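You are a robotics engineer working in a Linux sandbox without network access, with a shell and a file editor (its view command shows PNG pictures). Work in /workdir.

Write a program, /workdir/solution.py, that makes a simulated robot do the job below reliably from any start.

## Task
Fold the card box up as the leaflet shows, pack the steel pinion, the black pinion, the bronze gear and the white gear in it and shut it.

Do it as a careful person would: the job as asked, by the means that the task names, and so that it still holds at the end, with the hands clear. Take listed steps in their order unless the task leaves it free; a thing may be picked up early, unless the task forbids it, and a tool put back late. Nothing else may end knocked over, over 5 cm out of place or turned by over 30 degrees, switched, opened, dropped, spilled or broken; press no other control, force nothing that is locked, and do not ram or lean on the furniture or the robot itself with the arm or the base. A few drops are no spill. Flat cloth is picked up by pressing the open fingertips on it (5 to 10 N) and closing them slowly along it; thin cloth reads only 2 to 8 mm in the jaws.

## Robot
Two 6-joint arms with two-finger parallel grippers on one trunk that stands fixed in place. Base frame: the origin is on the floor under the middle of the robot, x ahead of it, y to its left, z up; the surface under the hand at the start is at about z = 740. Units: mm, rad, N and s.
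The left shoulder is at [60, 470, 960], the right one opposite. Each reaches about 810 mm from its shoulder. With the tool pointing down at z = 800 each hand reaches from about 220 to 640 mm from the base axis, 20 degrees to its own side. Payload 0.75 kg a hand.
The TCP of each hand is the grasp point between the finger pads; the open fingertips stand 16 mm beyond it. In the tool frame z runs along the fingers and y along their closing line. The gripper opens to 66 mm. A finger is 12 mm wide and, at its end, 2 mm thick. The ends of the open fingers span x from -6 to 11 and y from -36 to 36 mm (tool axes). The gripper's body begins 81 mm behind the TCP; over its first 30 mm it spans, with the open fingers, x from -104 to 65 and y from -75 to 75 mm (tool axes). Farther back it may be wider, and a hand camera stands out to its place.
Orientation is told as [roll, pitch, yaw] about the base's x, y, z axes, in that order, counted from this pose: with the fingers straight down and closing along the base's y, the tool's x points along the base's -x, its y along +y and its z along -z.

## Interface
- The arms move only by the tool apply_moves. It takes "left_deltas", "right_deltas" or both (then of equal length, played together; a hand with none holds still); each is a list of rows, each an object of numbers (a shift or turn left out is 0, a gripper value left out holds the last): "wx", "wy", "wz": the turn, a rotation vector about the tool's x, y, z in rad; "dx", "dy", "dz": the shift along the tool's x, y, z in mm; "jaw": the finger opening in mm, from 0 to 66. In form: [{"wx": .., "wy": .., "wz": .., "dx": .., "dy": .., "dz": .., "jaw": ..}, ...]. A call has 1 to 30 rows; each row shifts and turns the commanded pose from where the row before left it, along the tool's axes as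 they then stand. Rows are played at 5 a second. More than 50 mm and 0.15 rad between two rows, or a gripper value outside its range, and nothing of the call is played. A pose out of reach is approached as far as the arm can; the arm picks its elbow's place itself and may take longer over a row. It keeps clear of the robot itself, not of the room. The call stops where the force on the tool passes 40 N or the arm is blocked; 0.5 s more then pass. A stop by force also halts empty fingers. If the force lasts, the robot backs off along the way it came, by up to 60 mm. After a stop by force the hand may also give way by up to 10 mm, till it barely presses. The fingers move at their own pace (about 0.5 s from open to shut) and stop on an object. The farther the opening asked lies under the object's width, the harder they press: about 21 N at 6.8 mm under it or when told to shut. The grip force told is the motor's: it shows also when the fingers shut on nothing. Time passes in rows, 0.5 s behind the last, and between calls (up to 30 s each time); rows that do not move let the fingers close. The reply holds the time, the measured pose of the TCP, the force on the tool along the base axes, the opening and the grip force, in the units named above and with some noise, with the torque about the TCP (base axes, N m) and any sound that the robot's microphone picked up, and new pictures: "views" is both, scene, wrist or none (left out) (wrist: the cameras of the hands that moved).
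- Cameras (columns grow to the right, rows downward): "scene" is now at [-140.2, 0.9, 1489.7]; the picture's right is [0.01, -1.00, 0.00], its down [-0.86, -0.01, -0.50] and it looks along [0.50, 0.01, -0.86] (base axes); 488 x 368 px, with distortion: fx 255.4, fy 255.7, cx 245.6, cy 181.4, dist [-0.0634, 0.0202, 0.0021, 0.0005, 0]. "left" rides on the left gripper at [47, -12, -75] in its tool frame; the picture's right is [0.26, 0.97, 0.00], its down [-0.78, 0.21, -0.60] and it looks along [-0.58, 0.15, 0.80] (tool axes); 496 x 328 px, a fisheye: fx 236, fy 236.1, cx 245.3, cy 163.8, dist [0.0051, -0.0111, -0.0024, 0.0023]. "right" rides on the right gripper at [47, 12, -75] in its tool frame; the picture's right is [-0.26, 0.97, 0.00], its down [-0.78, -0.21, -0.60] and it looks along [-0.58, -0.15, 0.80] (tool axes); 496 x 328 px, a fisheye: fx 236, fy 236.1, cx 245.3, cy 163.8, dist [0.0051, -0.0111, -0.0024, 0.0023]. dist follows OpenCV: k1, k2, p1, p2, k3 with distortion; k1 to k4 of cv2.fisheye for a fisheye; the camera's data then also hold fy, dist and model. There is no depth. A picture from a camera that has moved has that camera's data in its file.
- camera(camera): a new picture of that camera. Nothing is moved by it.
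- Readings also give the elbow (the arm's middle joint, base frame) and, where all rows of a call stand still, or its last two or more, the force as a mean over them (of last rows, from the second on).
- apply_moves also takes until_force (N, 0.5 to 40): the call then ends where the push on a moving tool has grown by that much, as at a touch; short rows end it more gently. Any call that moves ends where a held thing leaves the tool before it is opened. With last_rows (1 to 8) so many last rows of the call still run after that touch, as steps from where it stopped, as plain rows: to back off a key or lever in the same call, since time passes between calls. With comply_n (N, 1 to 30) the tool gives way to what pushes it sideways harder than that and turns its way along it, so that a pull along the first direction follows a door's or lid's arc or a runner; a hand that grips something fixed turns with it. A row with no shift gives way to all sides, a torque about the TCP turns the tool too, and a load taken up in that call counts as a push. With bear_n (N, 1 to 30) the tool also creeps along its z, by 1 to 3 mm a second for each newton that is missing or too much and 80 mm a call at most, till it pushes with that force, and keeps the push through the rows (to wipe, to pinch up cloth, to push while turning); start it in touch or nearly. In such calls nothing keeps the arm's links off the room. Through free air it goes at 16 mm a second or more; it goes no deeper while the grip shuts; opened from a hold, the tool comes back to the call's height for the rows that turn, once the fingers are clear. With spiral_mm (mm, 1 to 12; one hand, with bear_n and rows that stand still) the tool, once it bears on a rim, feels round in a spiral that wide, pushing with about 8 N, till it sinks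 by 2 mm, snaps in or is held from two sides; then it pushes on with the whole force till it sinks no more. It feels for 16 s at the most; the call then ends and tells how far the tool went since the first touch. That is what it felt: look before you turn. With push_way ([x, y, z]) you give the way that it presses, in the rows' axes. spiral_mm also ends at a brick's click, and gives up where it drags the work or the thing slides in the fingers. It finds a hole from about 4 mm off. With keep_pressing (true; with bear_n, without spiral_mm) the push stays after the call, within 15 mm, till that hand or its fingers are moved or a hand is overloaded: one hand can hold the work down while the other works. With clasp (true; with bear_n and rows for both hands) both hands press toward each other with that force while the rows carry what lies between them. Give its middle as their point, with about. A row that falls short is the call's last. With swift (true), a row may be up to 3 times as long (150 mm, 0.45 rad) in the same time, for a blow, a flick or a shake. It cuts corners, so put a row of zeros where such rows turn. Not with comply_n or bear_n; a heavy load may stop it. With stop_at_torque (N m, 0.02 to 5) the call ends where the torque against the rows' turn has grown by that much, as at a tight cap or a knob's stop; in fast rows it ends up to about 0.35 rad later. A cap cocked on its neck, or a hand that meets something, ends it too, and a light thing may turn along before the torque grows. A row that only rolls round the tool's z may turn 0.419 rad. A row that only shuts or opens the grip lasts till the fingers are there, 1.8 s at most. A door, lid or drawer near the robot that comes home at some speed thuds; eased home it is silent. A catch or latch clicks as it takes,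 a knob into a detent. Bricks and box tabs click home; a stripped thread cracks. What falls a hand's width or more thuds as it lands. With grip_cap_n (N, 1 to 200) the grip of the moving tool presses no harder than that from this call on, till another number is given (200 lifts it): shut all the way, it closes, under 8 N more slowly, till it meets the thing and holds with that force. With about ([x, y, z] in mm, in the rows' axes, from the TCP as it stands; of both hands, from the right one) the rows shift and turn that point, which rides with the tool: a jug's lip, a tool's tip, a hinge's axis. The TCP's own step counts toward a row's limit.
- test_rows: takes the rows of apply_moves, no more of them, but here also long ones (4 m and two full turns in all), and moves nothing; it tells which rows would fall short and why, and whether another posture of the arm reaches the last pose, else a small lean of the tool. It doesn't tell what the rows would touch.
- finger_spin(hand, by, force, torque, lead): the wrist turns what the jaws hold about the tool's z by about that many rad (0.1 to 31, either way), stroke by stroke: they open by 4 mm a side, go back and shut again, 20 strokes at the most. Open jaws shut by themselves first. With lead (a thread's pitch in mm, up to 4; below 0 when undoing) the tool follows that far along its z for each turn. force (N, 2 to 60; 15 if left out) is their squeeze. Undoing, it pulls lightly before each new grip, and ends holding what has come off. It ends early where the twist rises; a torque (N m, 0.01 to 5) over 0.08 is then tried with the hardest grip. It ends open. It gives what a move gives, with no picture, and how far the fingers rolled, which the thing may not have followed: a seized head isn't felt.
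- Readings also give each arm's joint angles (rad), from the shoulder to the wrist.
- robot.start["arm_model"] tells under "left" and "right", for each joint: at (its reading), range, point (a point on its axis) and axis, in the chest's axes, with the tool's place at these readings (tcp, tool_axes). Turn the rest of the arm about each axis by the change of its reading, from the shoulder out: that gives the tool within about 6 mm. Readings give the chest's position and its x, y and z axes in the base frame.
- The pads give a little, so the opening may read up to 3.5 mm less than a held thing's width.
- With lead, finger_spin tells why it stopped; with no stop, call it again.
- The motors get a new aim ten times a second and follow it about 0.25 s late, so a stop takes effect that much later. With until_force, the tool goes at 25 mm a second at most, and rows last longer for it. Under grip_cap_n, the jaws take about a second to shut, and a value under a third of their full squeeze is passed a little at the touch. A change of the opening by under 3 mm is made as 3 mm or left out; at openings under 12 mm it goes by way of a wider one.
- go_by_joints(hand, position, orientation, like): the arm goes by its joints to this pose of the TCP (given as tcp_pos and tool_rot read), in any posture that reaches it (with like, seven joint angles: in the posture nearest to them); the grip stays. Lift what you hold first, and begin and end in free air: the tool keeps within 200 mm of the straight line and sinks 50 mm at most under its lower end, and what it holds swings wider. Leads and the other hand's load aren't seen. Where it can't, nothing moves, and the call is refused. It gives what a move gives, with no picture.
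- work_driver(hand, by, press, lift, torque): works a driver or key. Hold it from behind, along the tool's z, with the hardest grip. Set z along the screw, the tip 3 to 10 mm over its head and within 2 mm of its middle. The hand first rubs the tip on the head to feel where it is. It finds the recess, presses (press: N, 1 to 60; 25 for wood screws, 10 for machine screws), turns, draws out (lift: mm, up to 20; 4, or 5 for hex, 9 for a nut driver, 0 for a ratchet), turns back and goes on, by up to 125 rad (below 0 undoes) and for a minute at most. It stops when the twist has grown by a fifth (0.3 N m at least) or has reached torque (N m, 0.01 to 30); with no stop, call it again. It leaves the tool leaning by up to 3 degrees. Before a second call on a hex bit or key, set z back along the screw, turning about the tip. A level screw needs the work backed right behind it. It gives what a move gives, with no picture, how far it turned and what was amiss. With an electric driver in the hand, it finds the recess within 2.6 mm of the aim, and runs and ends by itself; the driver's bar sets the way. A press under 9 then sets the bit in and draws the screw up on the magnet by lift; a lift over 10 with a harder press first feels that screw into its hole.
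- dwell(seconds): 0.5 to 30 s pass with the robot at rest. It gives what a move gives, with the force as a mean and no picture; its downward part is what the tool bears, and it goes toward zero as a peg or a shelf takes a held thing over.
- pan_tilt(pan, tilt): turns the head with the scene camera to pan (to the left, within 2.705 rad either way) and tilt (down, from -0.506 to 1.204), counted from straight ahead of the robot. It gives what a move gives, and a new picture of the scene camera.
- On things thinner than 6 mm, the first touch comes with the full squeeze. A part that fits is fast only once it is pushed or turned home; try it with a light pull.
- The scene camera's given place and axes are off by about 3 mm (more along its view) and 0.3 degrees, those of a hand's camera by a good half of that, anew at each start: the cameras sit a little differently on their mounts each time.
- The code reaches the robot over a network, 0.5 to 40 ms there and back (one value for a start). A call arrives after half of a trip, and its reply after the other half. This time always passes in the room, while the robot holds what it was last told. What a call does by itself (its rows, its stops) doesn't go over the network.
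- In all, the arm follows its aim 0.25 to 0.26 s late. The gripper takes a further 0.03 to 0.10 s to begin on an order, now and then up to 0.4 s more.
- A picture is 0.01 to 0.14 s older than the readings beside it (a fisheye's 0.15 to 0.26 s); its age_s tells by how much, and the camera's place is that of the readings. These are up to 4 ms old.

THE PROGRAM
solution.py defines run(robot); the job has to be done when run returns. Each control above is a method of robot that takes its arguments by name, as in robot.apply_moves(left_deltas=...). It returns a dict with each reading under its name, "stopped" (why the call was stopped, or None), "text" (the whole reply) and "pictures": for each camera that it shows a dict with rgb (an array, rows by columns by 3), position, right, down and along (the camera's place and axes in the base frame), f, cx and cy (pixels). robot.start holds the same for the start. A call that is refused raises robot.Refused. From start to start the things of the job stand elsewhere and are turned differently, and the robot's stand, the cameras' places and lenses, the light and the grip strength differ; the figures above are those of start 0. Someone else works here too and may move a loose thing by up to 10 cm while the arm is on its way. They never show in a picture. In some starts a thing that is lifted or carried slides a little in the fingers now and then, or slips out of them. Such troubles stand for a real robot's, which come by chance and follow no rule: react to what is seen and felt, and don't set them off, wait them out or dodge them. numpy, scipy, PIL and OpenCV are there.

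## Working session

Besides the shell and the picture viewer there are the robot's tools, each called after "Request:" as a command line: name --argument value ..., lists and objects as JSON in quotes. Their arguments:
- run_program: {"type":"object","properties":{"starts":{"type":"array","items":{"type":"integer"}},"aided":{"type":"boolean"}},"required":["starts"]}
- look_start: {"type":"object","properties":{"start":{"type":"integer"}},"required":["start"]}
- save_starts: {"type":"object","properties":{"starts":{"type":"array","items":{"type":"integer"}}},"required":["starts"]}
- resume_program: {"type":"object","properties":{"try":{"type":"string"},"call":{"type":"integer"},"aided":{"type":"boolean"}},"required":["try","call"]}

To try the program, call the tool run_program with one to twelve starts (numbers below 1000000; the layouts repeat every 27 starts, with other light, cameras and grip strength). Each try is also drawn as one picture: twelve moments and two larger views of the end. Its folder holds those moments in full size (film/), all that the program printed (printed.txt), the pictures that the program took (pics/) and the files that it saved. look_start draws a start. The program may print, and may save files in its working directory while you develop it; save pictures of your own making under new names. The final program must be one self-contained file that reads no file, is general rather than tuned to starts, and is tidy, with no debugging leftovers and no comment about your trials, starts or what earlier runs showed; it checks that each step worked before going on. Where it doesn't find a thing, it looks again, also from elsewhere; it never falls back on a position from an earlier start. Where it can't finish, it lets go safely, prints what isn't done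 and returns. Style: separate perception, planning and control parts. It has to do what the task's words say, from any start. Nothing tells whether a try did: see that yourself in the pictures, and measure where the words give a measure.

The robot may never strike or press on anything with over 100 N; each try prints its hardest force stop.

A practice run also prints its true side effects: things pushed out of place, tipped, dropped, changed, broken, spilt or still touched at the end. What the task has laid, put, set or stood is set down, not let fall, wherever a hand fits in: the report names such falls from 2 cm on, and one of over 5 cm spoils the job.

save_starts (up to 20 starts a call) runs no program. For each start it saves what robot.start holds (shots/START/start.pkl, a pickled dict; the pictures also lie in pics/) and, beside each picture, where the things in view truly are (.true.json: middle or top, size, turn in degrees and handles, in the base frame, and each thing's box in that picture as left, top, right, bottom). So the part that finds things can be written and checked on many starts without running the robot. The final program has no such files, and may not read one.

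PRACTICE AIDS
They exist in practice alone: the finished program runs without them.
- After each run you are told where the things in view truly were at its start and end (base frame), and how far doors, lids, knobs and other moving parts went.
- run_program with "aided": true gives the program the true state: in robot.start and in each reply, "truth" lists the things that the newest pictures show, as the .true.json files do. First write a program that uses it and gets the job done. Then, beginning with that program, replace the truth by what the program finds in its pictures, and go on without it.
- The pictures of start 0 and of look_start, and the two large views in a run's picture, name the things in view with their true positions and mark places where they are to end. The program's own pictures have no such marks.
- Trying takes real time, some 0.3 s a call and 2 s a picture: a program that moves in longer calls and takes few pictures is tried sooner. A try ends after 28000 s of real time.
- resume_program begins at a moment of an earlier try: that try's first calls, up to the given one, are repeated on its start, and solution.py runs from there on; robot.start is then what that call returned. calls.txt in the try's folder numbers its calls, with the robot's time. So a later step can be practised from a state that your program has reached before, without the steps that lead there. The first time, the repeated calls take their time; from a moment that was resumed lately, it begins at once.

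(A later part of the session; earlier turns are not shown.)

```bash
cd /workdir && cat src/e_job.py
```

```text
# ----------------------------------------------------------------------------
# The job
# ----------------------------------------------------------------------------
class Job:
    """The leaflet's steps. Each begins and ends with the hands at home and is checked by a look."""

    def __init__(self, robot):
        self.rig = Rig(robot)
        self.box = None
        self.scene = None
        self.doing = "finding the box"
        self.unsure = {}
        self.presses = 0
        self.packed = []
        self.tried = []

    def do(self):
        self.survey()
        self.fold()
        self.pack()
        self.close()

    def fold(self):
        for side in SIDES:
            self.attempt(f"folding the {side} side up", lambda: self.fold_side(side),
                         self.over(f"{side} side", 84), 6)
        for end in ENDS:
            self.attempt(f"folding the {end} ears in", lambda: self.fold_ears(end),
                         lambda: not self.open_ears(end))
        self.attempt("raising the front wall", self.raise_front, self.over("front", 28), 6)
        self.attempt("locking the front wall", self.lock_front, self.is_locked)
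        self.attempt("raising the back wall", self.raise_back, self.over("back", 25))
        for side in SIDES:
            self.attempt(f"folding the {side} wing", lambda: self.fold_wing(side),
                         self.over(f"{side} wing", 76))
        self.attempt("folding the flap", self.fold_flap, self.over("flap", 48))

    def pack(self):
        self.attempt("packing the gears", self.pack_one, self.is_packed, 16)

    def close(self):
        self.attempt("shutting the lid", self.shut, self.is_shut)

    def give_up(self):
        try:
            self.let_go()
        except Failure as problem:
            print(f"The hands could not be drawn back ({problem}).")

    def over(self, crease, least):
        return lambda: self.box.angles[crease] > least

    def attempt(self, name, action, done, tries=4):
        """Act and look until the step is done. An action marks the creases that it works on."""
        outer, self.doing = self.doing, name
        for _ in range(tries):
            if done():
                break
            try:
                action()
            except Failure as problem:
                print(f"{name}: {problem}")
            self.let_go()
            self.look(self.unsure)
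            self.unsure = {}
        if not done():
            raise Hopeless("it did not work in several tries")
        self.doing = outer

    # Looking

    def find_blank(self):
        """Look for the flat blank with the head, turning it if need be."""
        for pan, tilt in ((0, 0.95), (0.4, 0.95), (-0.4, 0.95)):
            self.rig.turn_head(pan, tilt)
            scene = self.rig.picture("scene")
            box, agree = fit_box([scene], search_box(scene, Box((350, 0, 0)), range(-72, 73, 4)))
            if agree > 60:
                return scene, box
        raise Hopeless("the blank is not in sight")

    def survey(self):
        """Find the blank and calibrate arms and cameras on it."""
        rig = self.rig
        rig.go({hand: [home(hand)] for hand in HANDS})
        for hand in HANDS:
            rig.anchor(hand)
        for _ in range(3):
            scene, box = self.find_blank()
            views = [scene]
            for hand in HANDS:
                views += [rig.picture(hand, [pose]) for pose in survey_poses(hand, box)]
                rig.go({hand: [home(hand)]}, 300)
            if distance(self.find_blank()[1].pose, box.pose)[0] > 3:
                continue
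            self.box, mounts, flaws, agree = calibrate(views, box)
            if np.median(agree) > 60:
                rig.calibrate(mounts, flaws)
                return self.look()
        raise Hopeless("the pictures of the blank do not agree")

    def inspect(self, point, lean=-22):
        """A picture of a point of the box frame by the nearer hand, from above or, with the
        fingers leaning forward, from the robot's side."""
        target = apply(self.box.pose, point)
        hand = gear_hand(target)
        return self.peek(hand, viewpoint(hand, target, attitude(0, lean), 300))

    def peek(self, hand, pose):
        over_home = home(hand)
        over_home[2, 3] = max(over_home[2, 3], pose[2, 3])
        view = self.rig.picture(hand, [over_home, pose])
        self.rig.go({hand: [over_home, home(hand)]}, 300)
        return view

    def look(self, hoped=None):
        """Update the box; `hoped` gives the angles hoped for at the creases just worked on."""
        hoped, before = hoped or {}, self.box
        for pan in (None, 0.4, -0.4):
            if pan:
                self.rig.turn_head(pan, 0.95)
            self.scene = self.rig.picture("scene")
            box, agree = find_box([self.scene], before, hoped)
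            if agree > 60:
                break
        else:
            raise Hopeless("the box is not to be seen")
        self.box = box
        if any(name.endswith((" side", " ear")) for name in hoped):
            closer = self.inspect((0, 70 * np.sign(box.place[1]), 0))
        elif max(hoped.get("front", 0), hoped.get("lid", 0)) > 80:
            closer = self.inspect((60, -80, 50), 25)
        else:
            return
        closer.single_out(box)
        self.box = find_box([self.scene, closer], Box(box.place, before.angles), hoped)[0]

    def approach(self, paths, speed=250.0):
        """Go near the box and make sure that nobody has moved it meanwhile."""
        self.rig.go(paths, speed)
        if not is_there(self.rig.picture("scene"), self.box):
            raise Failure("the box has been moved")

    def tip(self, hand, finger=None):
        """Where the fingertips' middle, or the tip on the side `finger`, is in the box frame."""
        arm = self.rig.arms[hand]
        pose = np.linalg.inv(self.box.pose) @ arm.pose
        across = 0.0 if finger is None else np.sign(pose[:3, 1] @ finger) * arm.jaw / 2
        return apply(pose, (TIP_X, across, TIP))

    def slid(self, hand):
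        """How far the box has taken a hand along that presses on it."""
        arm = self.rig.arms[hand]
        return (apply(arm.pose, TIP * EZ) - apply(arm.target, TIP * EZ)) @ self.box.pose[:3, :3] * (1, 1, 0)

    # Holding and moving the box

    def hold(self, hand, y, rotation, force):
        """Press the box's floor on the table with shut fingers."""
        rig, box = self.rig, self.box
        self.approach({hand: [at(box, (0, y - 40 * np.sign(rotation[1, 2]), 110), rotation, jaw=0)]})
        rig.go({hand: [at(box, (0, y, 60), rotation), at(box, (0, y, 16), rotation)]})
        rig.touch({hand: [at(box, (0, y, 7), rotation)]})
        rig.play({hand: [Step(push=-force * EZ)]}, 100)

    def let_go(self):
        """Ease off, open the fingers, back out and go home."""
        rig = self.rig
        for hand in sorted(HANDS, key=lambda hand: -rig.arms[hand].push[2]):
            arm = rig.arms[hand]
            if distance(arm.target, home(hand))[0] < 10:
                continue
            grips = arm.opening > arm.jaw + 1
            rig.play({hand: [Step(push=FREE, jaw=min(OPEN, arm.opening + 14) if grips else None)]}, rest=2)
            arm.resync()
            rig.go({hand: way_home(hand, arm.target, self.box.folded(self.unsure))}, 300)
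        for hand in HANDS:
            rig.anchor(hand)

    def bring(self, name):
        """Slide the blank to a work place, with no gear in its way."""
        for _ in range(5):
            self.clear_gears()
            shift, swing = distance(self.box.pose, Box(WORK[name]).pose)
            if shift < 12 and swing < 0.05:
                return
            self.drag(Box(WORK[name], self.box.angles))
            self.let_go()
            self.look()
        raise Failure("the blank does not slide into place")

    def drag(self, end):
        rig, start = self.rig, self.box
        spots = drag_spots(start, end)

        def over(box, hand, height):
            return drag_pose(box, hand, spots[hand], height)

        self.approach({hand: [Step(over(start, hand, 90), 0)] for hand in HANDS})
        rig.go({hand: [over(start, hand, 16)] for hand in HANDS})
        rig.touch({hand: [over(start, hand, 6)] for hand in HANDS}, 7)
        paths = {hand: [] for hand in HANDS}
        for hand, path in paths.items():
            off = rig.arms[hand].target @ np.linalg.inv(over(start, hand, 0))
            for place in np.linspace(start.place, end.place, 7)[1:]:
                way = over(Box(place), hand, 0)[:3, 3] - over(start, hand, 0)[:3, 3]
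                pull = 2.5 * way / max(np.linalg.norm(way), 5)
                path.append(Step(off @ over(Box(place), hand, 0), push=pull - 7 * EZ))
        rig.play(paths, 70, rest=1, together=True)
        rig.play({hand: [Step(push=FREE), rig.arms[hand].moved(30 * EZ)] for hand in HANDS})
        self.box = end

    # Gears

    def pick(self, hand, gear, rotation, floor=0.0, jaw=56):
        """Take a gear by its hub, the fingertips resting on its disc; gives where it was."""
        def over(height):
            return gear_pose(gear, floor + height, rotation)

        rig = self.rig
        view = rig.picture(hand, [*way_home(hand, over(75), self.box)[2::-1], over(75)])
        seen = [other for eager in (False, True) for other in find_gears(view, self.box, eager)
                if np.linalg.norm(other - gear) < 18]
        if not seen:
            raise Failure("the gear is no longer there")
        gear = gear + (seen[0] - gear) * np.interp(lean_of(rotation), (20, 34), (0.6, 0.1))
        rig.go({hand: [Step(over(60), jaw), over(15.5)]}, 120, 2)
        rig.play({hand: [Step(jaw=31)]}, rest=1)
        rig.touch({hand: [over(DISC + 1)]}, 4)
        rig.play({hand: [Step(jaw=0, push=-2 * EZ)]}, rest=3)
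        if not self.holds_gear(hand):
            raise Failure("no gear is in the fingers")
        rig.arms[hand].settle()
        return gear

    def holds_gear(self, hand):
        return 14 < self.rig.arms[hand].opening < 54

    def put(self, hand, rotation, way, floor):
        """Carry the gear through (point, height of its underside) and set it down at the end."""
        rig, spot = self.rig, way[-1][0]
        path = [Step(gear_pose(point, DISC + height, rotation), push=FREE) for point, height in way]
        rig.go({hand: path + [gear_pose(spot, DISC + floor + 7, rotation)]}, 150, 2)
        if not self.holds_gear(hand):
            raise Failure("the gear has left the fingers")
        rig.touch({hand: [gear_pose(spot, DISC + floor + 1, rotation)]}, 5)
        rig.play({hand: [Step(jaw=rig.arms[hand].opening + 12, push=FREE)]}, rest=3)
        rig.go({hand: [gear_pose(spot, 85, rotation)]}, 150)

    def carry(self, hand, rotation, way, floor=0.0):
        """Put the gear at the end of its way, or back at the start if the arm is stopped."""
        try:
            self.put(hand, rotation, way, floor)
        except Failure:
            arm = self.rig.arms[hand]
            if self.holds_gear(hand) and arm.jaw == 0:
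                gaps = [np.linalg.norm(vec(*point, TABLE + DISC + height) - arm.pose[:3, 3])
                        for point, height in way]
                self.put(hand, rotation, way[int(np.argmin(gaps))::-1], 0.0)
            raise

    def tries_at(self, point):
        return sum(np.linalg.norm(point - other) < 20 for other in self.tried)

    def park(self, gear):
        self.tried.append(gear)
        hand = gear_hand(gear)
        rotation = picking_attitude(hand, gear)
        spot = parking_spot(hand, gear, rotation, *bare_spots(self.scene, self.box), swept_area(self.box))
        gear = self.pick(hand, gear, rotation)
        self.carry(hand, rotation, [(gear, LOW), (spot, LOW)])

    def clear_gears(self):
        """Set aside the gears that lie in the card's way."""
        def in_the_way():
            area, gears = swept_area(self.box), find_gears(self.scene, self.box)
            if len(gears) < GEAR_COUNT:
                gears = find_gears(self.scene, self.box, eager=True)[:GEAR_COUNT]
            return sorted((gear for gear in gears if self.tries_at(gear) < 3
                           and (area.query(gear)[0] < 44 or abs(gear[1]) < 300)),
                          key=lambda gear: -abs(gear[1]))

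        self.attempt("setting the gears aside", lambda: self.park(in_the_way()[0]),
                     lambda: not in_the_way(), 12)

    def in_box_frame(self, gear):
        return apply(np.linalg.inv(self.box.pose), (*gear, TABLE))[:2]

    def in_tray(self, gear):
        return np.abs(self.in_box_frame(gear)).max() < 80

    def is_packed(self):
        return len(self.packed) >= GEAR_COUNT and all(
            self.in_tray(gear) or self.tries_at(gear) > 1 for gear in find_gears(self.scene, self.box))

    def next_gear(self):
        """A gear that is not packed yet. If the head sees none worth a try, the hands look too."""
        def is_loose(gear):
            return all(np.linalg.norm(self.in_box_frame(gear) - slot) > 25 for slot in self.packed)

        def loose(gears):
            return sorted(filter(is_loose, gears), key=lambda gear: (self.tries_at(gear), abs(gear[1])))

        gears = loose(find_gears(self.scene, self.box))
        if not gears or self.tries_at(gears[0]) > 1:
            gears += find_gears(self.scene, self.box, eager=True)
            for hand in HANDS:
                seen = find_gears(self.peek(hand, search_pose(self.box, hand)), self.box)
                gears += [gear for gear in seen if np.linalg.norm(self.in_box_frame(gear)) < 400]
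            gears = loose(gears)
        if not gears:
            raise Failure("no gear is in sight")
        return gears[0]

    def pack_one(self):
        self.fetch()
        gear = self.next_gear()
        if self.in_tray(gear):
            return self.reseat(gear)
        hand = gear_hand(gear)
        rotation = gear_attitude(hand, self.box.place[:2], PACK_LEAN)
        if not reaches(hand, gear, rotation, 0):
            return self.park(gear)
        self.tried.append(gear)
        slot = free_slot(SLOTS[hand], self.packed)
        gear = self.pick(hand, gear, rotation)
        self.carry(hand, rotation, packing_way(self.box, hand, gear, slot), CARD)
        self.packed.append(slot)

    def reseat(self, gear):
        """Set a gear that has slipped into the box properly in a slot, if the fingers have room."""
        slot = self.in_box_frame(gear)
        if self.tries_at(gear) < 2 and np.abs(slot - (0, 3)).max() < 43:
            self.tried.append(gear)
            rotation = gear_attitude("right", self.box.place[:2], PACK_LEAN)
            nearest = sorted(SLOTS["right"], key=lambda other: np.linalg.norm(other - slot))
            slot = free_slot(nearest, self.packed)
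            way = self.pick("right", gear, rotation, CARD, 36), apply(self.box.pose, (*slot, 0))[:2]
            self.carry("right", rotation, [(point, LOW + CARD) for point in way], CARD)
< truncated lines 342-375 >
...edge(rise)]}, 20)
            reach = self.tip("right", out) - hinge
            if np.hypot(reach @ out, reach[2]) < width - 15:
                raise Failure("the finger slipped off the edge")
            if reach[2] > width * np.sin(np.radians(upto)):
                break
        rig.wait(6)
        top = self.tip("right", out)
        hinge = top - np.sqrt(width ** 2 - reach[2] ** 2) * out - reach[2] * EZ
        clear = hinge + (width + 6) * out + reach[2] * EZ
        rig.play({"right": [finger(top, FREE), finger(clear)], "left": [Step(push=-22 * EZ)]}, 60)
        holder.settle()
        return hinge

    def fold_side(self, side):
        """Pry a side wall up and sweep it far past upright, as the crease springs back."""
        self.bring(side)
        rig, box, out = self.rig, self.box, SIDES[side] * EX
        rotation, lean = PRYING[side]
        self.unsure = {f"{side} side": 90, f"{side} front ear": -25, f"{side} back ear": -25}

        def finger(angle, radius, push=FREE, jaw=OPEN):
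            return at(box, hinge + radius * swung(out, angle)[0], rotation, out, jaw, push)

        def pressing(angle, lift, thrust):
            along, way = swung(out, angle)
            return lift * way - thrust * along

        rig.go({"right": [at(box, 60 * out + (0, -130, 100), rotation)]})
        self.hold("left", 16, leaning("left", lean), 7)
        hinge, start = 81.5 * out - 12 * EY, box.angles[f"{side} side"]
        if start < 7:
            hinge = self.pry(hinge, out, 53.5, rotation, 18)
        hinge = hinge - 18 * EY
        brace = [Step(push=6 * box.pose[:3, :3] @ out - 25 * EZ)]
        if start < 45:
            self.set_down(hinge + 56.5 * out, out, rotation, 5)
            scoop = [finger(a, 52, pressing(a, min(a / 4, 5), 12))
                     for a in (0, 1, 2, 3, 5, 8, 12, 16, 20, 25, 30)]
            rig.play({"right": scoop, "left": brace}, 40, rest=1)
        else:
            rig.go({"right": [finger(60, 110), finger(start - 25, 48)], "left": brace}, 150)
        sweep = [finger(a - 2, np.interp(a, (30, 80), (52, 42)),
                        pressing(a, np.interp(a, (130, 148), (5, 10)), np.interp(a, (30, 70), (12, 0))),
                        np.interp(a, (50, 90), (OPEN, 26)))
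                 for a in (*range(40, 141, 10), 148) if a > start - 20]
        rig.play({"right": sweep}, 70, rest=1)
        for force in range(11, 26, 2):
            reach = self.tip("right", out) - hinge - self.slid("left")
            if np.degrees(np.arctan2(reach[2], reach @ out)) > SWEPT[side]:
                break
            rig.play({"right": [finger(152, 42, pressing(152, force, 0), 26)]}, 70)
        rig.arms["right"].settle()
        rig.wait(8, right=box.pose[:3, :3] @ pressing(152, 9, 0))
        back = [finger(a, 44, FREE, np.interp(a, (80, 125), (50, 26))) for a in (135, 120, 105, 90, 78)]
        rig.play({"right": back + [finger(82, 87, jaw=50)]})

    def open_ears(self, end):
        return [side for side in SIDES if self.box.angles[f"{side} {end} ear"] < 72]

    def twist(self, hand, grip, start, most, rest, seconds=6):
        """With the open fingers astride a panel, grip it, bend it from `start` to `most`, let
        the crease set, ease it back to where it will rest and open the fingers."""
        rig = self.rig
        rig.play({hand: [Step(jaw=0)]}, rest=3)
        if rig.arms[hand].opening < 1:
            raise Failure("no card is in the fingers")
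        try:
            rig.play({hand: [grip(a, 0, 4) for a in np.linspace(start, most, 15)[1:]]}, rest=1)
            rig.wait(seconds)
            for angle in np.linspace(most, rest, 5)[1:]:
                rig.play({hand: [grip(angle, 0, 0)]}, 200)
        finally:
            rig.play({hand: [grip(rest, 26, 0)]}, rest=1)

    def fold_ears(self, end):
        self.bring(end)
        rig, box, away = self.rig, self.box, ENDS[end]
        hand, holder = HANDS[::away]
        self.hold(holder, -38 * away, leaning(holder, 26), 26)
        for side in self.open_ears(end):
            def grip(angle, jaw, force=0.0, high=30):
                return ear_grip(box, side, end, angle, jaw, high, force)

            ear = f"{side} {end} ear"
            start, self.unsure[ear] = box.angles[ear], 50
            rig.go({hand: [at(box, (30 * SIDES[side], 140 * away, 100), attitude(0))]})
            rig.go({hand: [grip(start, 58, high=90), grip(start, 58, high=62)]}, 200, 3)
            rig.play({hand: [grip(start, 58), grip(max(start, 10), 20)]}, 100)
            self.twist(hand, grip, max(start, 10), 146, 88)
            self.unsure[ear] = 87
            rig.play({hand: [grip(88, 26, high=90)]})

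    # Leaflet steps 4 and 5: front wall and inner wall

    def raise_front(self):
        self.bring("back")
        rig, box, out = self.rig, self.box, -EY
        self.unsure = {"front": 45, "rim": 8, "inner": 8}

        def finger(angle, radius, lean, jaw=40):
            return at(box, hinge + radius * swung(out, angle)[0], attitude(0, -10, lean), out, jaw, FREE)

        self.hold("left", 20, leaning("left", 26), 7)
        hinge, rotation = 81.5 * out, attitude(15, -13, 10)
        if sum(box.angles[name] for name in self.unsure) < 12:
            hinge = self.pry(138 * out, out, 55, rotation, 36) - 56.5 * out
        self.set_down(hinge + 127 * out, out, rotation, 5)
        rig.play({"right": [finger(3, 128, 12, OPEN), finger(1.5, 126, 35)]}, 120)
        scoop = [finger(a, radius, 35) for a, radius in ((1, 106), (5, 98), (14, 92), (25, 88))]
        rig.play({"right": scoop}, 40, rest=1)
        sweep = [finger(a, 86, np.interp(a, (40, 100), (35, 24))) for a in range(35, 106, 10)]
        rig.play({"right": sweep}, 80, rest=1)
        rig.wait(5)
        rig.play({"right": [finger(a, 86, 24) for a in (90, 75, 60)] + [finger(68, 135, 20)]}, 120)

    def roll_front(self):
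        """Roll the inner wall over the ears with one finger and draw it against them."""
        rig, box = self.rig, self.box
        front, bent = box.angles["front"], box.angles["rim"] + box.angles["inner"]

        def finger(y, z, lean, side=EY, push=None):
            return at(box, (0, y, z), attitude(0, -5, lean), side, OPEN, push)

        self.hold("left", 20, leaning("left", 26), 27)
        if bent < 60:
            rig.go({"right": [roll_finger(box, front - 5, 15, radius, 22, 0, back=15)
                              for radius in (90, 22)]}, 200)
            way = [roll_finger(box, front + 2, max(23, bent), 22, 22, 0)]
        else:
            rig.go({"right": [finger(-175, 90, 45, -EY), finger(-175, 22, 45, -EY)]}, 200)
            way = [finger(-120, 22, 45, -EY), finger(-84, 30, 45, -EY)]
            way += [over_rim(box, bend) for bend in np.linspace(min(bent, 120), 130, 5)]
            bent = 130
        way += [roll_finger(box, *step) for step in ROLL if step[1] > bent]
        rig.play({"right": way, "left": [Step(push=box.pose[:3, :3] @ (0, -6, -27))]}, 50, rest=1)
        pull = [finger(y, 10, lean, push=(0, -force, lift)) for y, lean, force, lift in PULL]
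        brace = [Step(push=box.pose[:3, :3] @ (0, 0.6 * force, -27)) for _, _, force, _ in PULL]
        rig.play({"right": pull, "left": brace}, 40, together=True)
        rig.play({"right": [finger(-48, 14, 10), finger(-30, 70, 20), finger(-50, 120, 20)]}, 120)

    def lock_front(self):
        """Roll the wall over and at once press on its top, so that the tabs click into their slots."""
        rig, box, rotation = self.rig, self.box, attitude(-90, -5, -3)
        self.unsure = {"front": 90, "rim": 90, "inner": 90}
        if box.angles["front"] < 80:
            self.presses = rig.clicks = 0
            self.roll_front()
        else:
            self.approach({"right": [at(box, (0, -78, 100), rotation, jaw=20)]})
        rig.go({"right": [at(box, (0, -78, z), rotation, jaw=20) for z in (90, 66)]}, within=2)
        rig.touch({"right": [at(box, (0, -78, 60), rotation)]})
        for force in (12, 18, 24):
            rig.play({"right": [Step(push=-force * EZ)]}, 40, rest=2)
        self.presses += 1

    def is_locked(self):
        """The wall stands, and its tabs were heard or it has stood three presses."""
        return self.box.angles["front"] > 80 and self.presses >= (1 if self.rig.clicks >= 2 else 3)

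    # Leaflet steps 6 and 7: back wall, wings and flap

    def slide_tray(self):
        """Grip the locked front wall and slide the tray to where the lid is worked on; gives
        the hand's pose in the box frame."""
        rig, box, rotation = self.rig, self.box, attitude(0, -5)
        self.approach({"right": [at(box, (0, -78, 100), rotation, jaw=40)]})
        rig.go({"right": [at(box, (0, -78, 30), rotation)]}, within=2)
        rig.play({"right": [Step(jaw=0)]}, rest=3)
        if rig.arms["right"].opening < 3:
            raise Failure("the front wall is not in the fingers")
        grip = np.linalg.inv(box.pose) @ rig.arms["right"].target
        self.box = Box(WORK["lid"], box.angles)
        rig.play({"right": [self.box.pose @ grip]}, 60)
        return grip

    def fetch(self):
        """Slide the tray back if it has strayed."""
        shift, swing = distance(self.box.pose, Box(WORK["lid"]).pose)
        if shift > 30 or swing > 0.14:
            self.slide_tray()
            self.let_go()
            self.look()

    def raise_back(self):
        """Tip the tray by its front wall so that the lid leaves the table, and lift the lid."""
        grip = self.slide_tray()
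        rig, box = self.rig, self.box
        self.unsure = {"back": 40, "lid": 8, "flap": 0}

        def tipped(angle):
            edge, swing = vec(0, -83, 0), turn(EX * np.radians(angle))
            return box.pose @ frame(swing, edge - swing @ edge) @ grip

        def under(y, z):
            return at(box, (0, y, z), attitude(0, -10, -35), EY, OPEN)

        rig.go({"left": [under(350, 90), under(350, 10)]}, within=2)
        rig.play({"right": [tipped(5), tipped(10)]}, 50, rest=2)
        rig.play({"left": [under(305, 10)]}, 80, rest=1)
        rig.play({"right": [tipped(5), Step(tipped(0), push=-15 * EZ)]}, 50, rest=1)
        way = [lid_carry(box, back, min(0.7 * back, 18)) for back in (6, 10, 15, 22, *range(30, 91, 10))]
        rig.play({"left": way + [lid_carry(box, 90, 22)]}, 120, rest=1)
        rig.wait(6)
        way = [lid_carry(box, back, lid) for back, lid in ((80, 18), (65, 12), (52, 8))]
        rig.play({"left": way}, 120, rest=1)
        rig.go({"left": [rig.arms["left"].moved(70 * EZ)]})

    def fold_wing(self, side):
        self.fetch()
        rig, box = self.rig, self.box
        self.unsure = {f"{side} wing": 89, "flap": -15,
                       "back": box.angles["back"], "lid": box.angles["lid"]}
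        start = box.angles[f"{side} wing"]
        self.hold("right", 10, leaning("right", 26), 28)
        rig.go({"left": [wing_grip(box, side, start, 50, 215), wing_grip(box, side, start, 50)]}, 200, 3)
        self.twist("left", lambda angle, jaw, _: wing_grip(box, side, angle, jaw), start, 154, 90, 12)
        rig.play({"left": [wing_grip(box, side, 90, 26, 215)]})

    def fold_flap(self):
        self.fetch()
        rig, box = self.rig, self.box
        self.unsure = {"flap": 61, "back": box.angles["back"], "lid": box.angles["lid"]}
        start = box.angles["flap"]
        self.hold("right", 10, leaning("right", 26), 28)
        rig.go({"left": [flap_grip(box, start + 15, 50, 85), flap_grip(box, start, 50)]}, 200, 3)
        self.twist("left", lambda angle, jaw, _: flap_grip(box, angle, jaw), start, 110, 64)
        rig.play({"left": [flap_grip(box, 64, 30, 85), at(box, (0, 300, 240), attitude(0, -5, -30))]})

    # Leaflet step 8: the lid

    def is_shut(self):
        angles = self.box.angles
        tucked = min(angles[name] for name in ("flap", "near wing", "far wing")) > 65
        return tucked and angles["back"] > 82 and angles["back"] + angles["lid"] > 175

    def lower_lid(self):
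        """Set the back wall upright, against the right hand as a stop, and only then bend the
        lid down, or its wings would jam on the ears. The left hand keeps it there."""
        rig, box = self.rig, self.box
        back, lid = box.angles["back"], box.angles["lid"]

        def stop(y, z):
            return at(box, (0, y, z), attitude(0, -5, 45), EY, 0, FREE)

        if lid < 18:
            near = [behind_lid(box, back, lid, 200, 35), behind_lid(box, back, lid, 135, 20)]
            rise = [behind_lid(box, *way) for way in np.linspace((back, lid, 135), (88, lid + 12, 44), 8)]
        else:
            near = [behind_wall(box, back, 80), behind_wall(box, back, 25)]
            rise = [behind_wall(box, angle) for angle in np.linspace(back, 88, 5)]
            rise.append(over_hinge(box, min(lid, 55) - 4))
        self.approach({"right": [stop(-115, 80)], "left": near[:1]}, 200)
        rig.go({"right": [stop(-95, 42), stop(-83, 42)], "left": near[1:]}, 200, 2)
        rig.play({"left": rise}, 70, rest=1)
        for angle in np.linspace(np.clip(lid + 6, 40, 55), 59, 4):
            rig.play({"left": [over_hinge(box, angle)], "right": [Step(push=7 * EY)]}, 40, rest=1)
            if distance(rig.arms["left"].pose, rig.arms["left"].target)[0] > 11:
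                raise Failure("a wing has caught on a side wall")
        rig.play({"left": [Step(push=FREE)], "right": [Step(push=FREE), stop(-125, 70)]}, 100)

    def tuck_flap(self):
        """Bend the flap well under the lid and lower it past the inner wall's edge."""
        rig, box = self.rig, self.box
        flap = min(box.angles["flap"], 75)
        rig.go({"right": [at(box, (0, -120, 170), attitude(0, -5, 10)), over_flap(box, 63, flap, 25),
                          over_flap(box, 63, flap, 6)]}, 200, 3)
        rig.play({"right": [over_flap(box, 64, max(flap, 65))]}, 40, rest=1)
        for stage in (((64, 80), (64, 95), (64, 108), (64, 118)), ((72, 118), (78, 114))):
            rig.play({"right": [over_flap(box, *angles, push=6 * EY) for angles in stage]}, 40, rest=2)
        rig.play({"right": [on_lid(box, 78, 22), on_lid(box, 82)]}, 40)

    def shut(self):
        self.fetch()
        rig, angles = self.rig, self.box.angles
        self.unsure = {"back": 89, "lid": 91, "flap": 87, "near wing": 88, "far wing": 88}
        ajar = angles["back"] + angles["lid"] > 167
        if ajar:
            self.approach({"right": [on_lid(self.box, 68)]})
        else:
            self.lower_lid()
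            self.tuck_flap()
        rig.play({"right": [on_lid(self.box, 90.5 if ajar else 90)]}, 40, rest=2)
        rig.wait(6)
        if not ajar:
            rig.go({"left": [rig.arms["left"].moved((0, 60, 50))]})


def run(robot):
    job = Job(robot)
    try:
        job.do()
        print("The box is folded, packed and shut.")
    except (Failure, Hopeless, robot.Refused) as problem:
        print(f"Not done: {job.doing} and all that follows it ({problem}).")
        job.give_up()
```

```bash
cd /workdir && sed -n 338,380p src/e_job.py; cat src/b_perception.py
```

```text
            nearest = sorted(SLOTS["right"], key=lambda other: np.linalg.norm(other - slot))
            slot = free_slot(nearest, self.packed)
            way = self.pick("right", gear, rotation, CARD, 36), apply(self.box.pose, (*slot, 0))[:2]
            self.carry("right", rotation, [(point, LOW + CARD) for point in way], CARD)
        self.packed.append(slot)

    # Leaflet steps 2 and 3: side walls and ears

    def set_down(self, foot, out, rotation, force):
        """Set the right hand's outer fingertip on the table, open, at a point of the box frame."""
        def finger(height):
            return at(self.box, foot + height * EZ, rotation, out, OPEN)

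        self.rig.go({"right": [finger(45), finger(15)]}, 200, 2)
        self.rig.touch({"right": [finger(5)]}, force)

    def pry(self, hinge, out, width, rotation, upto):
        """Raise a flat panel by friction on its edge until it keeps a gap. The left fingers
        rest on the floor and first slide the card against the right fingertip. Gives where
        the panel's hinge has been felt to be."""
        rig, box, holder = self.rig, self.box, self.rig.arms["left"]

        def finger(point, push=None):
            return at(box, point, rotation, out, OPEN, push)

        def on_edge(rise, down=0.0):
            angle = np.degrees(np.arcsin(rise / width))
            along, way = swung(out, angle)
            return finger(hinge + (width - 1.5) * along, min(angle / 5, 5) * way - 13 * along - down * EZ)

        self.set_down(hinge + (width + 6) * out, out, rotation, 10)
        way = box.pose[:3, :3] @ out
        rig.play({"left": [Step(holder.moved(11 * way), push=4 * way - 7 * EZ)]}, 30, rest=1)
        holder.settle()
        hinge = self.tip("right", out) - width * out
        rig.play({"right": [on_edge(0, 10)], "left": [Step(push=9 * way - 25 * EZ)]}, 50, rest=1)
        for rise in (2, 5, 9, 13, *np.arange(15, width - 3, 2.0)):
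            rig.play({"right": [on_edge(rise)]}, 20)
            reach = self.tip("right", out) - hinge
            if np.hypot(reach @ out, reach[2]) < width - 15:
                raise Failure("the finger slipped off the edge")
            if reach[2] > width * np.sin(np.radians(upto)):
                break


# ----------------------------------------------------------------------------
# Perception: the card's outline against the blue mat
# ----------------------------------------------------------------------------
MAT_HUE = -0.43  # log(red / blue) of the mat once grey is neutral; the card has the opposite
# How far the head camera's mount and an arm's build (see forward) usually are from nominal.
MOUNT = vec(2, 2, 3, 0.004, 0.004, 0.004)
FLAWS = vec(0.03, 0.015, 0.015, 0.06, 0.03, 0.06, 4, 4, 3, 0.007, 0.007, 1.5, 1.5, 1.2, 1.5)


def border_samples(step=5.0):
    """Points round both faces of each panel of the flat blank: (face number, point, outward normal)."""
    faces, points, normals = [], [], []
    for face, ((*_, outline), height) in enumerate(product(PANELS.values(), (0, CARD))):
        corners = np.c_[np.array(outline, float), np.full(len(outline), height)]
        ends = np.roll(corners, -1, 0)
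        winding = np.sign(np.cross(corners, ends)[:, 2].sum())
        for a, b in zip(corners, ends):
            count = int(np.ceil(np.linalg.norm(b - a) / step))
            for share in np.arange(count) / count:
                faces.append(face)
                points.append(a + share * (b - a))
                normals.append(np.cross(unit(b - a), EZ) * winding * (share > 0))
    return np.array(faces), np.array(points), np.array(normals)


FACE, BORDER, OUTWARD = border_samples()
ROUGH = ~OUTWARD.any(1) | (np.arange(len(FACE)) % 10 == 0)  # the corners and a few points between


def placed(box, chosen=ROUGH):
    """Chosen points of the border in the base frame, and the axes of their panels."""
    frames = (box.pose @ np.array(list(box.panel_frames().values())))[FACE[chosen] // 2]
    return np.einsum("nij,nj->ni", frames[:, :3, :3], BORDER[chosen]) + frames[:, :3, 3], frames[:, :3, :3]


def paint(shape, pixels, chosen=ROUGH):
    """Mask of the panels whose borders lie at these pixels."""
    mask = np.zeros(shape, np.uint8)
    starts = np.flatnonzero(np.diff(FACE[chosen])) + 1
    for corners in np.split(np.round(pixels * 8).astype(np.int32), starts):
        cv2.fillPoly(mask, [corners], 1, shift=3)
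    return mask


def sample(image, pixels):
    return map_coordinates(image, [pixels[..., 1], pixels[..., 0]], order=1, cval=0)


def red_gain(rgb):
    """The factor on red that takes out a camera's colour cast, judged by the mat."""
    colour = cv2.GaussianBlur(rgb, (0, 0), 2).reshape(-1, 3).astype(float)
    colour = colour[colour.sum(1) > 210]
    hue = np.log((colour[:, 0] + 1) / (colour[:, 2] + 1))
    return np.exp(MAT_HUE - np.median(hue[hue < np.percentile(hue, 3) + 0.2]))


class View(Camera):
    """A picture with its hue (mat -1, grey 0, card +1) and the warmth that shows their edges.

    `given` is the camera's nominal pose; for a hand's camera it is relative to the tool, and
    `q` holds that arm's joint readings.
    """

    def __init__(self, data, gain, name, q=None):
        super().__init__(data)
        self.name, self.q = name, q
        self.given = self.pose if q is None else np.linalg.inv(forward(name, q)) @ self.pose
        self.colour = cv2.GaussianBlur(self.rgb.astype(np.float32), (0, 0), 0.6) * np.float32([gain, 1, 1])
        red, blue = self.colour[..., 0], self.colour[..., 2]
        self.hue = np.log((red + 6) / (blue + 6)) / -MAT_HUE
        self.warmth = red - blue
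        self.kind = np.sign(self.hue) * (np.abs(self.hue) > 0.5)

    def pose_for(self, mounts, flaws):
        carrier = forward(self.name, self.q, flaws[self.name]) if self.name in HANDS else np.eye(4)
        return carrier @ self.given @ mounts[self.name]

    def table_grid(self, low, high, cell, height=0):
        """A grid of (x, y) over the table, and where the picture shows it."""
        grid = np.dstack(np.mgrid[low[0]:high[0]:cell, low[1]:high[1]:cell])
        return grid, self.project(np.dstack([grid, np.full(grid.shape[:2], TABLE + height)]))

    def silhouette(self, box):
        return paint(self.hue.shape, self.project(placed(box)[0]))

    def mismatch(self, box):
        """The area (mm2) that shows mat where the box should be, less that which shows card there."""
        pixel = np.linalg.norm(self.pose[:3, 3] - box.pose[:3, 3]) / self.focal[0]
        return -cv2.sumElems(self.kind * self.silhouette(box))[0] * pixel ** 2

    def single_out(self, box):
        """Disregard what has the card's colour but does not join the box, such as the leaflet."""
        patches = cv2.connectedComponents(np.uint8(self.kind > 0))[1]
        self.kind[(patches > 0) & ~np.isin(patches, patches[self.silhouette(box) > 0])] = 0

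    def outline(self, box, pose):
        """The border points that lie on the box's expected outline, their pixels and its normals."""
        points, axes = placed(box, ...)
        outward = np.einsum("nij,nj->ni", axes, OUTWARD)
        away = outward + axes[:, :, 2] * np.sign(BORDER[:, 2:] - CARD / 2)
        pixels = self.project(points, pose)
        along = self.project(points + np.cross(outward, axes[:, :, 2]), pose) - pixels
        normal = np.c_[-along[:, 1], along[:, 0]] / (np.linalg.norm(along, axis=1)[:, None] + 1e-9)
        normal *= np.sign(((self.project(points + away, pose) - pixels) * normal).sum(1))[:, None]
        fine = paint(tuple(5 * n for n in self.hue.shape), 5 * pixels, ...)

        def covered(offset):
            return map_coordinates(fine, 5 * (pixels + offset * normal).T[::-1], order=0) > 0

        keep = OUTWARD.any(1) & covered(-2.5) & ~np.any([covered(d) for d in (0.35, 1, 2.5, 5)], 0)
        return np.flatnonzero(keep), pixels[keep], normal[keep]

    def edges(self, box, pose, reach):
        """Look across the box's expected outline, so many pixels each way, for the true one."""
        keep, pixels, normal = self.outline(box, pose)
        span = np.arange(-reach - 3, reach + 3.1, 0.5)
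        lines = pixels[:, None] + span[:, None] * normal[:, None]
        hue, warmth = sample(self.hue, lines), sample(self.warmth, lines)
        drop = np.where((hue[:, :-12] > 0.5) & (hue[:, 12:] < -0.5), warmth[:, 4:-8] - warmth[:, 8:-4], 0)
        best = (drop * (1 - 0.5 * np.abs(span[6:-6]) / reach)).argmax(1)
        rows = np.arange(len(keep))
        found = drop[rows, best] > 10
        window = warmth[rows[:, None], best[:, None] + np.arange(13)][found]
        share = np.clip((window - window[:, -1:]) / (window[:, :1] - window[:, -1:]), -0.2, 1.2)
        offset = span[best[found]] + share.sum(1) / 2 - 0.25
        return Edges(self, keep[found], pixels[found] + offset[:, None] * normal[found], normal[found])


class Edges:
    """Points of the border, and the lines in a picture on which they were found."""

    def __init__(self, view, chosen, pixels, normals):
        self.view, self.chosen, self.pixels, self.normals = view, chosen, pixels, normals

    def misses(self, box, pose):
        seen = self.view.project(placed(box, self.chosen)[0], pose)
        return ((seen - self.pixels) * self.normals).sum(1)


def adjust(views, model, spread, reaches):
    """Fit model(values) = [(box, camera pose) for each view] to the outline in the views.

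    `spread` tells how large the values may be. Gives the values and, for each view, how many
    edge points agree with them.
    """
    scaled = np.zeros(len(spread))
    for reach in reaches:
        found = [view.edges(*state, reach) for view, state in zip(views, model(scaled * spread))]

        def misses(x):
            return [edges.misses(*state) for edges, state in zip(found, model(x * spread))]

        error = np.concatenate(misses(scaled))
        slope = np.array([np.concatenate(misses(scaled + 1e-3 * e)) - error
                          for e in np.eye(len(spread))]).T / 1e-3
        step = np.zeros(len(spread))
        for _ in range(6):
            weight = 1 / (1 + ((error + slope @ step) / max(0.6, reach / 6)) ** 2)
            normal = slope.T @ (slope * weight[:, None]) + np.eye(len(spread))
            step = -np.linalg.solve(normal, slope.T @ (weight * error) + scaled)
        scaled = scaled + step
    agree = [int((np.abs(error) < 1).sum()) for error in misses(scaled)]
    return scaled * spread, agree


def search_box(view, box, turns):
    """The place at which a box of this shape, turned by one of `turns`, best covers the card."""
    cell, corner = 4.0, vec(-250, -850)
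    grid, pixels = view.table_grid(corner, (950, 850), cell)
    ground = sample(view.kind, pixels)
    ground[grid[..., 0] < 50] = 0
    eye, half, best = view.pose[:3, 3], 95, (-np.inf, None)
    for yaw in box.place[2] + np.radians(turns):
        points = placed(Box((*box.place[:2], yaw), box.angles))[0]
        shadow = eye + (points - eye) * (TABLE - eye[2]) / (points[:, 2:] - eye[2])
        inside = paint((2 * half + 1,) * 2, (shadow[:, 1::-1] - box.place[1::-1]) / cell + half)
        pattern = 2.0 * inside - cv2.dilate(inside, np.ones((9, 9)))
        scores = cv2.matchTemplate(ground, pattern.astype(np.float32), cv2.TM_CCORR)
        cells = np.unravel_index(scores.argmax(), scores.shape)
        if scores.max() > best[0]:
            best = scores.max(), (*((np.array(cells) + half) * cell + corner), yaw)
    return Box(best[1], box.angles)


def search_creases(views, box, ranges, likely):
    """Try creases through their ranges, alone and with the next panel keeping its direction.
    Where the outline tells nothing, they get their likely angles."""
    def cost(trial):
        change = sum(abs(trial.angles[name] - likely[name]) for name in ranges)
        return sum(view.mismatch(trial) for view in views) + 3 * change

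    pairs = [(name, None) for name in ranges] + [(PANELS[name][0], name) for name in ranges]
    for name, child in 2 * [pair for pair in pairs if pair[0] in ranges]:
        trials = [box]
        for angle in (*np.arange(*ranges[name], 4), likely[name]):
            angles = {name: angle}
            if child:
                angles[child] = np.clip(box.angles[child] + box.angles[name] - angle, *ranges[child])
            trials.append(box.folded(angles))
        box = min(trials, key=cost)
    return box


def fit_box(views, box, unsure=()):
    """Fit a box that is about right to the views; also gives how many edge points agree."""
    def changed(values):
        bends = {name: box.angles[name] + bend for name, bend in zip(names, values[3:])}
        return Box(box.place + values[:3], box.angles).folded(bends)

    names = [name for name, angle in box.angles.items() if abs(angle) > 3 or name in unsure]
    spread = np.r_[10, 10, 0.05, [6 if name in unsure else 2 for name in names]]
    values, agree = adjust(views, lambda x: [(changed(x), view.pose) for view in views],
                           spread, (8, 5, 3, 2))
    return changed(values), agree[0]


def find_box(views, before, hoped):
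    """The box after work on some creases: they got to the hoped-for angles, sprang back or stayed."""
    def candidate(angles, bonus):
        box = search_box(views[0], before.folded(angles), range(-24, 25, 3))
        likely = box.angles
        box = search_box(views[0], search_creases(views[:1], box, ranges, likely), (-1.5, 0, 1.5))
        place = fit_box(views[:1], box, hoped)[0].place
        box = search_creases(views, Box(place, box.angles), ranges, likely)
        return sum(view.mismatch(box) for view in views) - bonus, box

    ranges = {name: (min(before.angles[name] - 4, angle - 20, angle / 2),
                     max(before.angles[name] + 4, angle + 20)) for name, angle in hoped.items()}
    found = [candidate(hoped, 600)]
    if hoped:
        found += [candidate({name: 0.55 * angle for name, angle in hoped.items()}, 250), candidate({}, 0)]
    return fit_box(views, min(found, key=lambda result: result[0])[1], hoped)


def is_there(view, box):
    """Whether a picture, in which the arms may hide much, shows hardly any mat where the box should be."""
    kinds = view.kind[cv2.erode(view.silhouette(box), np.ones((5, 5))) > 0]
    return (kinds < 0).sum() < 40 + 0.04 * (kinds > 0).sum()


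def nudge(values):
    """A small shift (mm) and turn (rad) as a pose."""
    return frame(turn(values[3:]), values[:3])


def calibrate(views, box):
    """Camera mounts and arm flaws that make all pictures of the flat blank agree.

    Gives the box, {camera: mount error}, {hand: flaws} and each view's agreeing edge points.
    """
    def unpack(values):
        shift, mounts, flaws = np.split(values, (3, 21))
        return (Box(box.place + shift), dict(zip(CAMERAS, map(nudge, mounts.reshape(3, 6)))),
                dict(zip(HANDS, flaws.reshape(2, -1))))

    def model(values):
        blank, mounts, flaws = unpack(values)
        return [(blank, view.pose_for(mounts, flaws)) for view in views]

    spread = np.r_[10, 10, 0.03, MOUNT, 0.55 * MOUNT, 0.55 * MOUNT, FLAWS, FLAWS]
    values, agree = adjust(views, model, spread, (40, 40, 25, 15, 8, 4, 3))
    return (*unpack(values), agree)


def convex_cover(mask):
    """The least convex region that holds a mask, specks aside."""
    cover = np.zeros(mask.shape, np.uint8)
    points = cv2.findNonZero(cv2.morphologyEx(np.uint8(mask), cv2.MORPH_OPEN, np.ones((7, 7))))
    return cover if points is None else cv2.fillConvexPoly(cover, cv2.convexHull(points), 1)


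def foreign_share(view, box, pixels):
    """For a grid over the table: how much a cell differs from the mat or the card that should
    be there, and whether that can be told (on the table, and not on the card's outline)."""
    card = view.silhouette(box)
    off_mat = (0.7 - view.warmth / np.median(view.warmth[view.hue < -0.7])) / 0.35
    off_card = (np.abs(view.hue - 1.35) - 0.7) / 0.25
    border = cv2.morphologyEx(card, cv2.MORPH_GRADIENT, np.ones((3, 3)))
    table = convex_cover(sample(np.where(card, view.kind, -view.kind), pixels) > 0.9)
    return (sample(np.clip(np.where(card, off_card, off_mat), 0, 1), pixels),
            sample(np.float32(border == 0), pixels) * cv2.erode(table, np.ones((7, 7))))


def leaflet_in(view, pixels, foreign, known):
    """The cells of a 2 mm grid that a pale thing, much wider than a gear, covers."""
    light = sample(view.colour.sum(-1), pixels)
    pale = (foreign > 0.3) & (cv2.blur(light, (15, 15)) > 0.6 * np.average(light, weights=known + 1e-9))
    return cv2.morphologyEx(np.uint8(pale), cv2.MORPH_OPEN, np.ones((25, 61)))


def find_gears(view, box, eager=False):
    """Middles of round things of a gear's size that lie on the mat or the card, best first.
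    An eager search also finds those that touch the leaflet, but may take its corners for gears."""
    def mean(amount, zone):
        return cv2.filter2D(amount, -1, np.float32(zone / zone.sum()))

    def share(amount, zone):
        return mean(amount, zone) / np.maximum(mean(known, zone), 0.7)

    cell = 2.0
    grid, pixels = view.table_grid((100, -660), (900, 660), cell, 7)
    foreign, known = foreign_share(view, box, pixels)
    _, patches, sizes, _ = cv2.connectedComponentsWithStats(np.uint8(foreign > 0.3))
    bulk = np.where(sizes[:, cv2.CC_STAT_AREA] * cell ** 2 > 9000, 2.5, 0.8).astype(np.float32)[patches]
    if eager:
        known = known * (1 - leaflet_in(view, pixels, foreign, known))
    foreign = foreign * known
    radius = np.hypot(*np.mgrid[-22:23, -22:23]) * cell
    ring = (radius > 32) & (radius < 41)
    score = share(foreign, radius < 18) - share(foreign * bulk, ring)
    score[(np.abs(grid - (425, 0)) > (260, 600)).any(-1) | (mean(known - foreign, ring) < 0.35)] = 0
    gears = []
    while score.max() > 0.45:
        middle = grid[np.unravel_index(score.argmax(), score.shape)]
        score[np.linalg.norm(grid - middle, axis=-1) < 30] = 0
        for _ in range(3):
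            weight = foreign * (np.linalg.norm(grid - middle, axis=-1) < 29)
            middle = np.tensordot(weight, grid) / weight.sum()
        if all(np.linalg.norm(middle - other) > 37 for other in gears):
            gears.append(middle)
    return gears


def bare_spots(view, box):
    """Places on the table with room for a gear, and how many mm of bare mat lie all round them."""
    cell = 4.0
    grid, pixels = view.table_grid((200, -640), (760, 640), cell)
    bare = np.uint8((sample(view.hue, pixels) < -0.6) & (foreign_share(view, box, pixels)[0] < 0.3))
    room = cv2.distanceTransform(np.pad(bare, 1), cv2.DIST_L2, 5)[1:-1, 1:-1] * cell
    return grid[room > 36], room[room > 36]
```

```bash
cd /workdir && sed -n 465,660p runs/075_start1016/calls.txt | cut -c1-170 | awk 'NR<=200' | head -200; cat mont.py
```

```text
465 902.8 s apply_moves
466 902.8 s camera
467 908.4 s apply_moves
468 908.4 s camera
469 909.7 s apply_moves
470 910.8 s apply_moves
471 911.9 s apply_moves
472 914.3 s apply_moves
473 915.2 s apply_moves
474 916.7 s apply_moves
475 922.7 s apply_moves
476 923.6 s apply_moves
477 924.3 s apply_moves
478 930.8 s dwell
479 931.7 s apply_moves
480 932.6 s apply_moves
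481 933.6 s apply_moves
482 934.5 s apply_moves
483 935.6 s apply_moves
484 938.3 s apply_moves
485 939.4 s apply_moves
486 942.4 s apply_moves
487 943.9 s apply_moves
488 948.8 s apply_moves
489 948.8 s camera
490 953.5 s apply_moves
491 953.5 s camera
492 955.1 s apply_moves
493 956.0 s apply_moves
494 957.1 s apply_moves
495 958.2 s apply_moves
496 959.6 s apply_moves
497 965.3 s apply_moves
498 966.2 s apply_moves
499 967.4 s apply_moves
500 968.7 s apply_moves
501 969.8 s apply_moves
502 970.9 s apply_moves
503 975.4 s apply_moves
504 975.4 s camera
505 979.5 s apply_moves
506 979.5 s camera
507 981.1 s apply_moves
508 982.0 s apply_moves
509 983.1 s apply_moves
510 984.2 s apply_moves
511 985.5 s apply_moves
512 986.7 s apply_moves
513 990.1 s apply_moves
514 990.1 s camera
515 994.5 s apply_moves
516 994.5 s camera
517 996.1 s apply_moves
518 997.0 s apply_moves
519 998.1 s apply_moves
520 999.4 s apply_moves
521 1000.7 s apply_moves
522 1005.8 s apply_moves
523 1006.7 s apply_moves
524 1007.6 s apply_moves
525 1008.8 s apply_moves
526 1010.1 s apply_moves
527 1011.2 s apply_moves
528 1012.3 s apply_moves
529 1017.1 s apply_moves
530 1017.1 s camera
531 1021.2 s apply_moves
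532 1021.2 s camera
533 1022.8 s apply_moves
534 1023.7 s apply_moves
535 1024.8 s apply_moves
536 1025.9 s apply_moves
537 1027.2 s apply_moves
538 1033.2 s apply_moves
539 1033.9 s apply_moves
540 1034.8 s apply_moves
541 1035.7 s apply_moves
542 1036.7 s apply_moves
543 1037.6 s apply_moves
544 1038.7 s apply_moves
545 1040.0 s apply_moves
546 1041.1 s apply_moves
547 1042.2 s apply_moves
548 1046.8 s apply_moves
549 1046.8 s camera
550 1052.9 s apply_moves
551 1052.9 s camera
552 1054.5 s apply_moves
553 1055.4 s apply_moves
554 1056.5 s apply_moves
555 1057.7 s apply_moves
556 1059.0 s apply_moves
557 1060.7 s apply_moves
558 1061.6 s apply_moves
559 1062.5 s apply_moves
560 1063.5 s apply_moves
561 1064.6 s apply_moves
562 1065.9 s apply_moves
563 1067.0 s apply_moves
564 1068.1 s apply_moves
565 1072.9 s apply_moves
566 1072.9 s camera
567 1077.1 s apply_moves
568 1077.2 s camera
569 1078.7 s apply_moves
570 1079.7 s apply_moves
571 1080.7 s apply_moves
572 1081.6 s apply_moves
573 1082.7 s apply_moves
574 1083.8 s apply_moves
575 1085.1 s apply_moves
576 1087.3 s apply_moves
577 1088.4 s apply_moves
578 1091.8 s apply_moves
579 1092.5 s go_by_joints
580 1093.2 s go_by_joints
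581 1093.2 s camera
582 1097.5 s apply_moves
583 1097.5 s camera
584 1099.1 s apply_moves
585 1100.0 s apply_moves
586 1101.2 s apply_moves
587 1102.3 s apply_moves
588 1103.6 s apply_moves
589 1108.3 s apply_moves
590 1109.2 s apply_moves
591 1110.2 s apply_moves
592 1111.1 s apply_moves
593 1112.0 s apply_moves
594 1113.0 s apply_moves
595 1117.8 s apply_moves
596 1118.7 s apply_moves
597 1119.8 s apply_moves
598 1121.2 s apply_moves
599 1122.3 s apply_moves
600 1123.4 s apply_moves
601 1126.5 s apply_moves
602 1127.2 s go_by_joints
603 1127.9 s go_by_joints
604 1127.9 s camera
605 1132.2 s apply_moves
606 1132.2 s camera
607 1133.9 s apply_moves
608 1134.8 s apply_moves
609 1135.9 s apply_moves
610 1137.0 s apply_moves
611 1138.3 s apply_moves
612 1143.1 s apply_moves
613 1144.0 s apply_moves
614 1144.9 s apply_moves
615 1145.8 s apply_moves
616 1146.7 s apply_moves
617 1147.9 s apply_moves
618 1152.7 s apply_moves
619 1153.6 s apply_moves
620 1154.7 s apply_moves
621 1156.0 s apply_moves
622 1157.1 s apply_moves
623 1158.2 s apply_moves
624 1161.5 s apply_moves
625 1162.2 s go_by_joints
626 1162.9 s go_by_joints
627 1162.9 s camera
628 1166.2 s apply_moves
629 1166.2 s camera
630 1167.6 s apply_moves
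631 1168.5 s apply_moves
632 1173.0 s apply_moves
633 1174.4 s apply_moves
634 1175.9 s apply_moves
635 1177.4 s apply_moves
636 1179.0 s apply_moves
637 1180.3 s apply_moves
638 1182.8 s apply_moves
639 1183.7 s apply_moves
640 1187.3 s apply_moves
641 1189.8 s apply_moves
642 1194.2 s apply_moves
643 1195.7 s apply_moves
644 1196.4 s apply_moves
645 1202.9 s dwell
646 1203.8 s apply_moves
647 1204.9 s apply_moves
648 1208.9 s apply_moves
649 1210.0 s apply_moves
650 1214.5 s apply_moves
651 1214.5 s camera
652 1221.0 s apply_moves
653 1221.0 s camera
654 1225.4 s apply_moves
import sys, cv2, numpy as np, os
# usage: mont.py out cols scale rot180(0/1) files...
out=sys.argv[1]; cols=int(sys.argv[2]); s=float(sys.argv[3]); rot=int(sys.argv[4])
ims=[]
for f in sys.argv[5:]:
    im=cv2.imread(f)
    if rot and ('left' in os.path.basename(f) or 'right' in os.path.basename(f)): im=im[::-1,::-1]
    im=cv2.resize(im,None,fx=s,fy=s,interpolation=cv2.INTER_CUBIC if s>1 else cv2.INTER_AREA)
    cv2.putText(im,os.path.basename(f)[:-4],(3,14),0,0.5,(0,255,255),1)
    ims.append(im)
H=max(i.shape[0] for i in ims); W=max(i.shape[1] for i in ims)
ims=[cv2.copyMakeBorder(i,0,H-i.shape[0],0,W-i.shape[1],0) for i in ims]
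while len(ims)%cols: ims.append(ims[0]*0)
cv2.imwrite(out,np.vstack([np.hstack(ims[r*cols:r*cols+cols]) for r in range(len(ims)//cols)]))
```

```bash
cd /workdir && P=runs/075_start1016/pics; ls $P/*.png | tail -26 | xargs -n1 basename | tr '\n' ' '; python3 - <<'E'
import cv2,glob,os,numpy as np
P='runs/075_start1016/pics'
fs=[f for f in sorted(glob.glob(P+'/*_scene.png')) if int(os.path.basename(f)[:3])>=506]
ims=[]
for f in fs:
    im=cv2.imread(f)[110:270,90:420]
    im=cv2.resize(im,None,fx=1.6,fy=1.6,interpolation=cv2.INTER_CUBIC)
    cv2.putText(im,os.path.basename(f)[:-4],(3,14),0,0.5,(0,0,255),1)
    ims.append(im)
while len(ims)%3: ims.append(ims[0]*0)
cv2.imwrite('tmp/m1.png',np.vstack([np.hstack(ims[r*3:r*3+3]) for r in range(len(ims)//3)]))
E
python3 mont.py tmp/m2.png 3 0.9 1 $P/531_left.png $P/546_right.png $P/556_right.png $P/572_left.png $P/591_right.png $P/608_right.png $P/623_right.png $P/646_right.png
```

```text
458_scene.png 460_scene.png 482_scene.png 484_scene.png 506_scene.png 508_scene.png 529_scene.png 531_left.png 544_scene.png 546_right.png 554_scene.png 556_right.png 570_scene.png 572_left.png 589_scene.png 591_right.png 606_scene.png 608_right.png 621_scene.png 623_right.png 644_scene.png 646_right.png 667_scene.png 669_scene.png 691_scene.png 693_right.png 
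```

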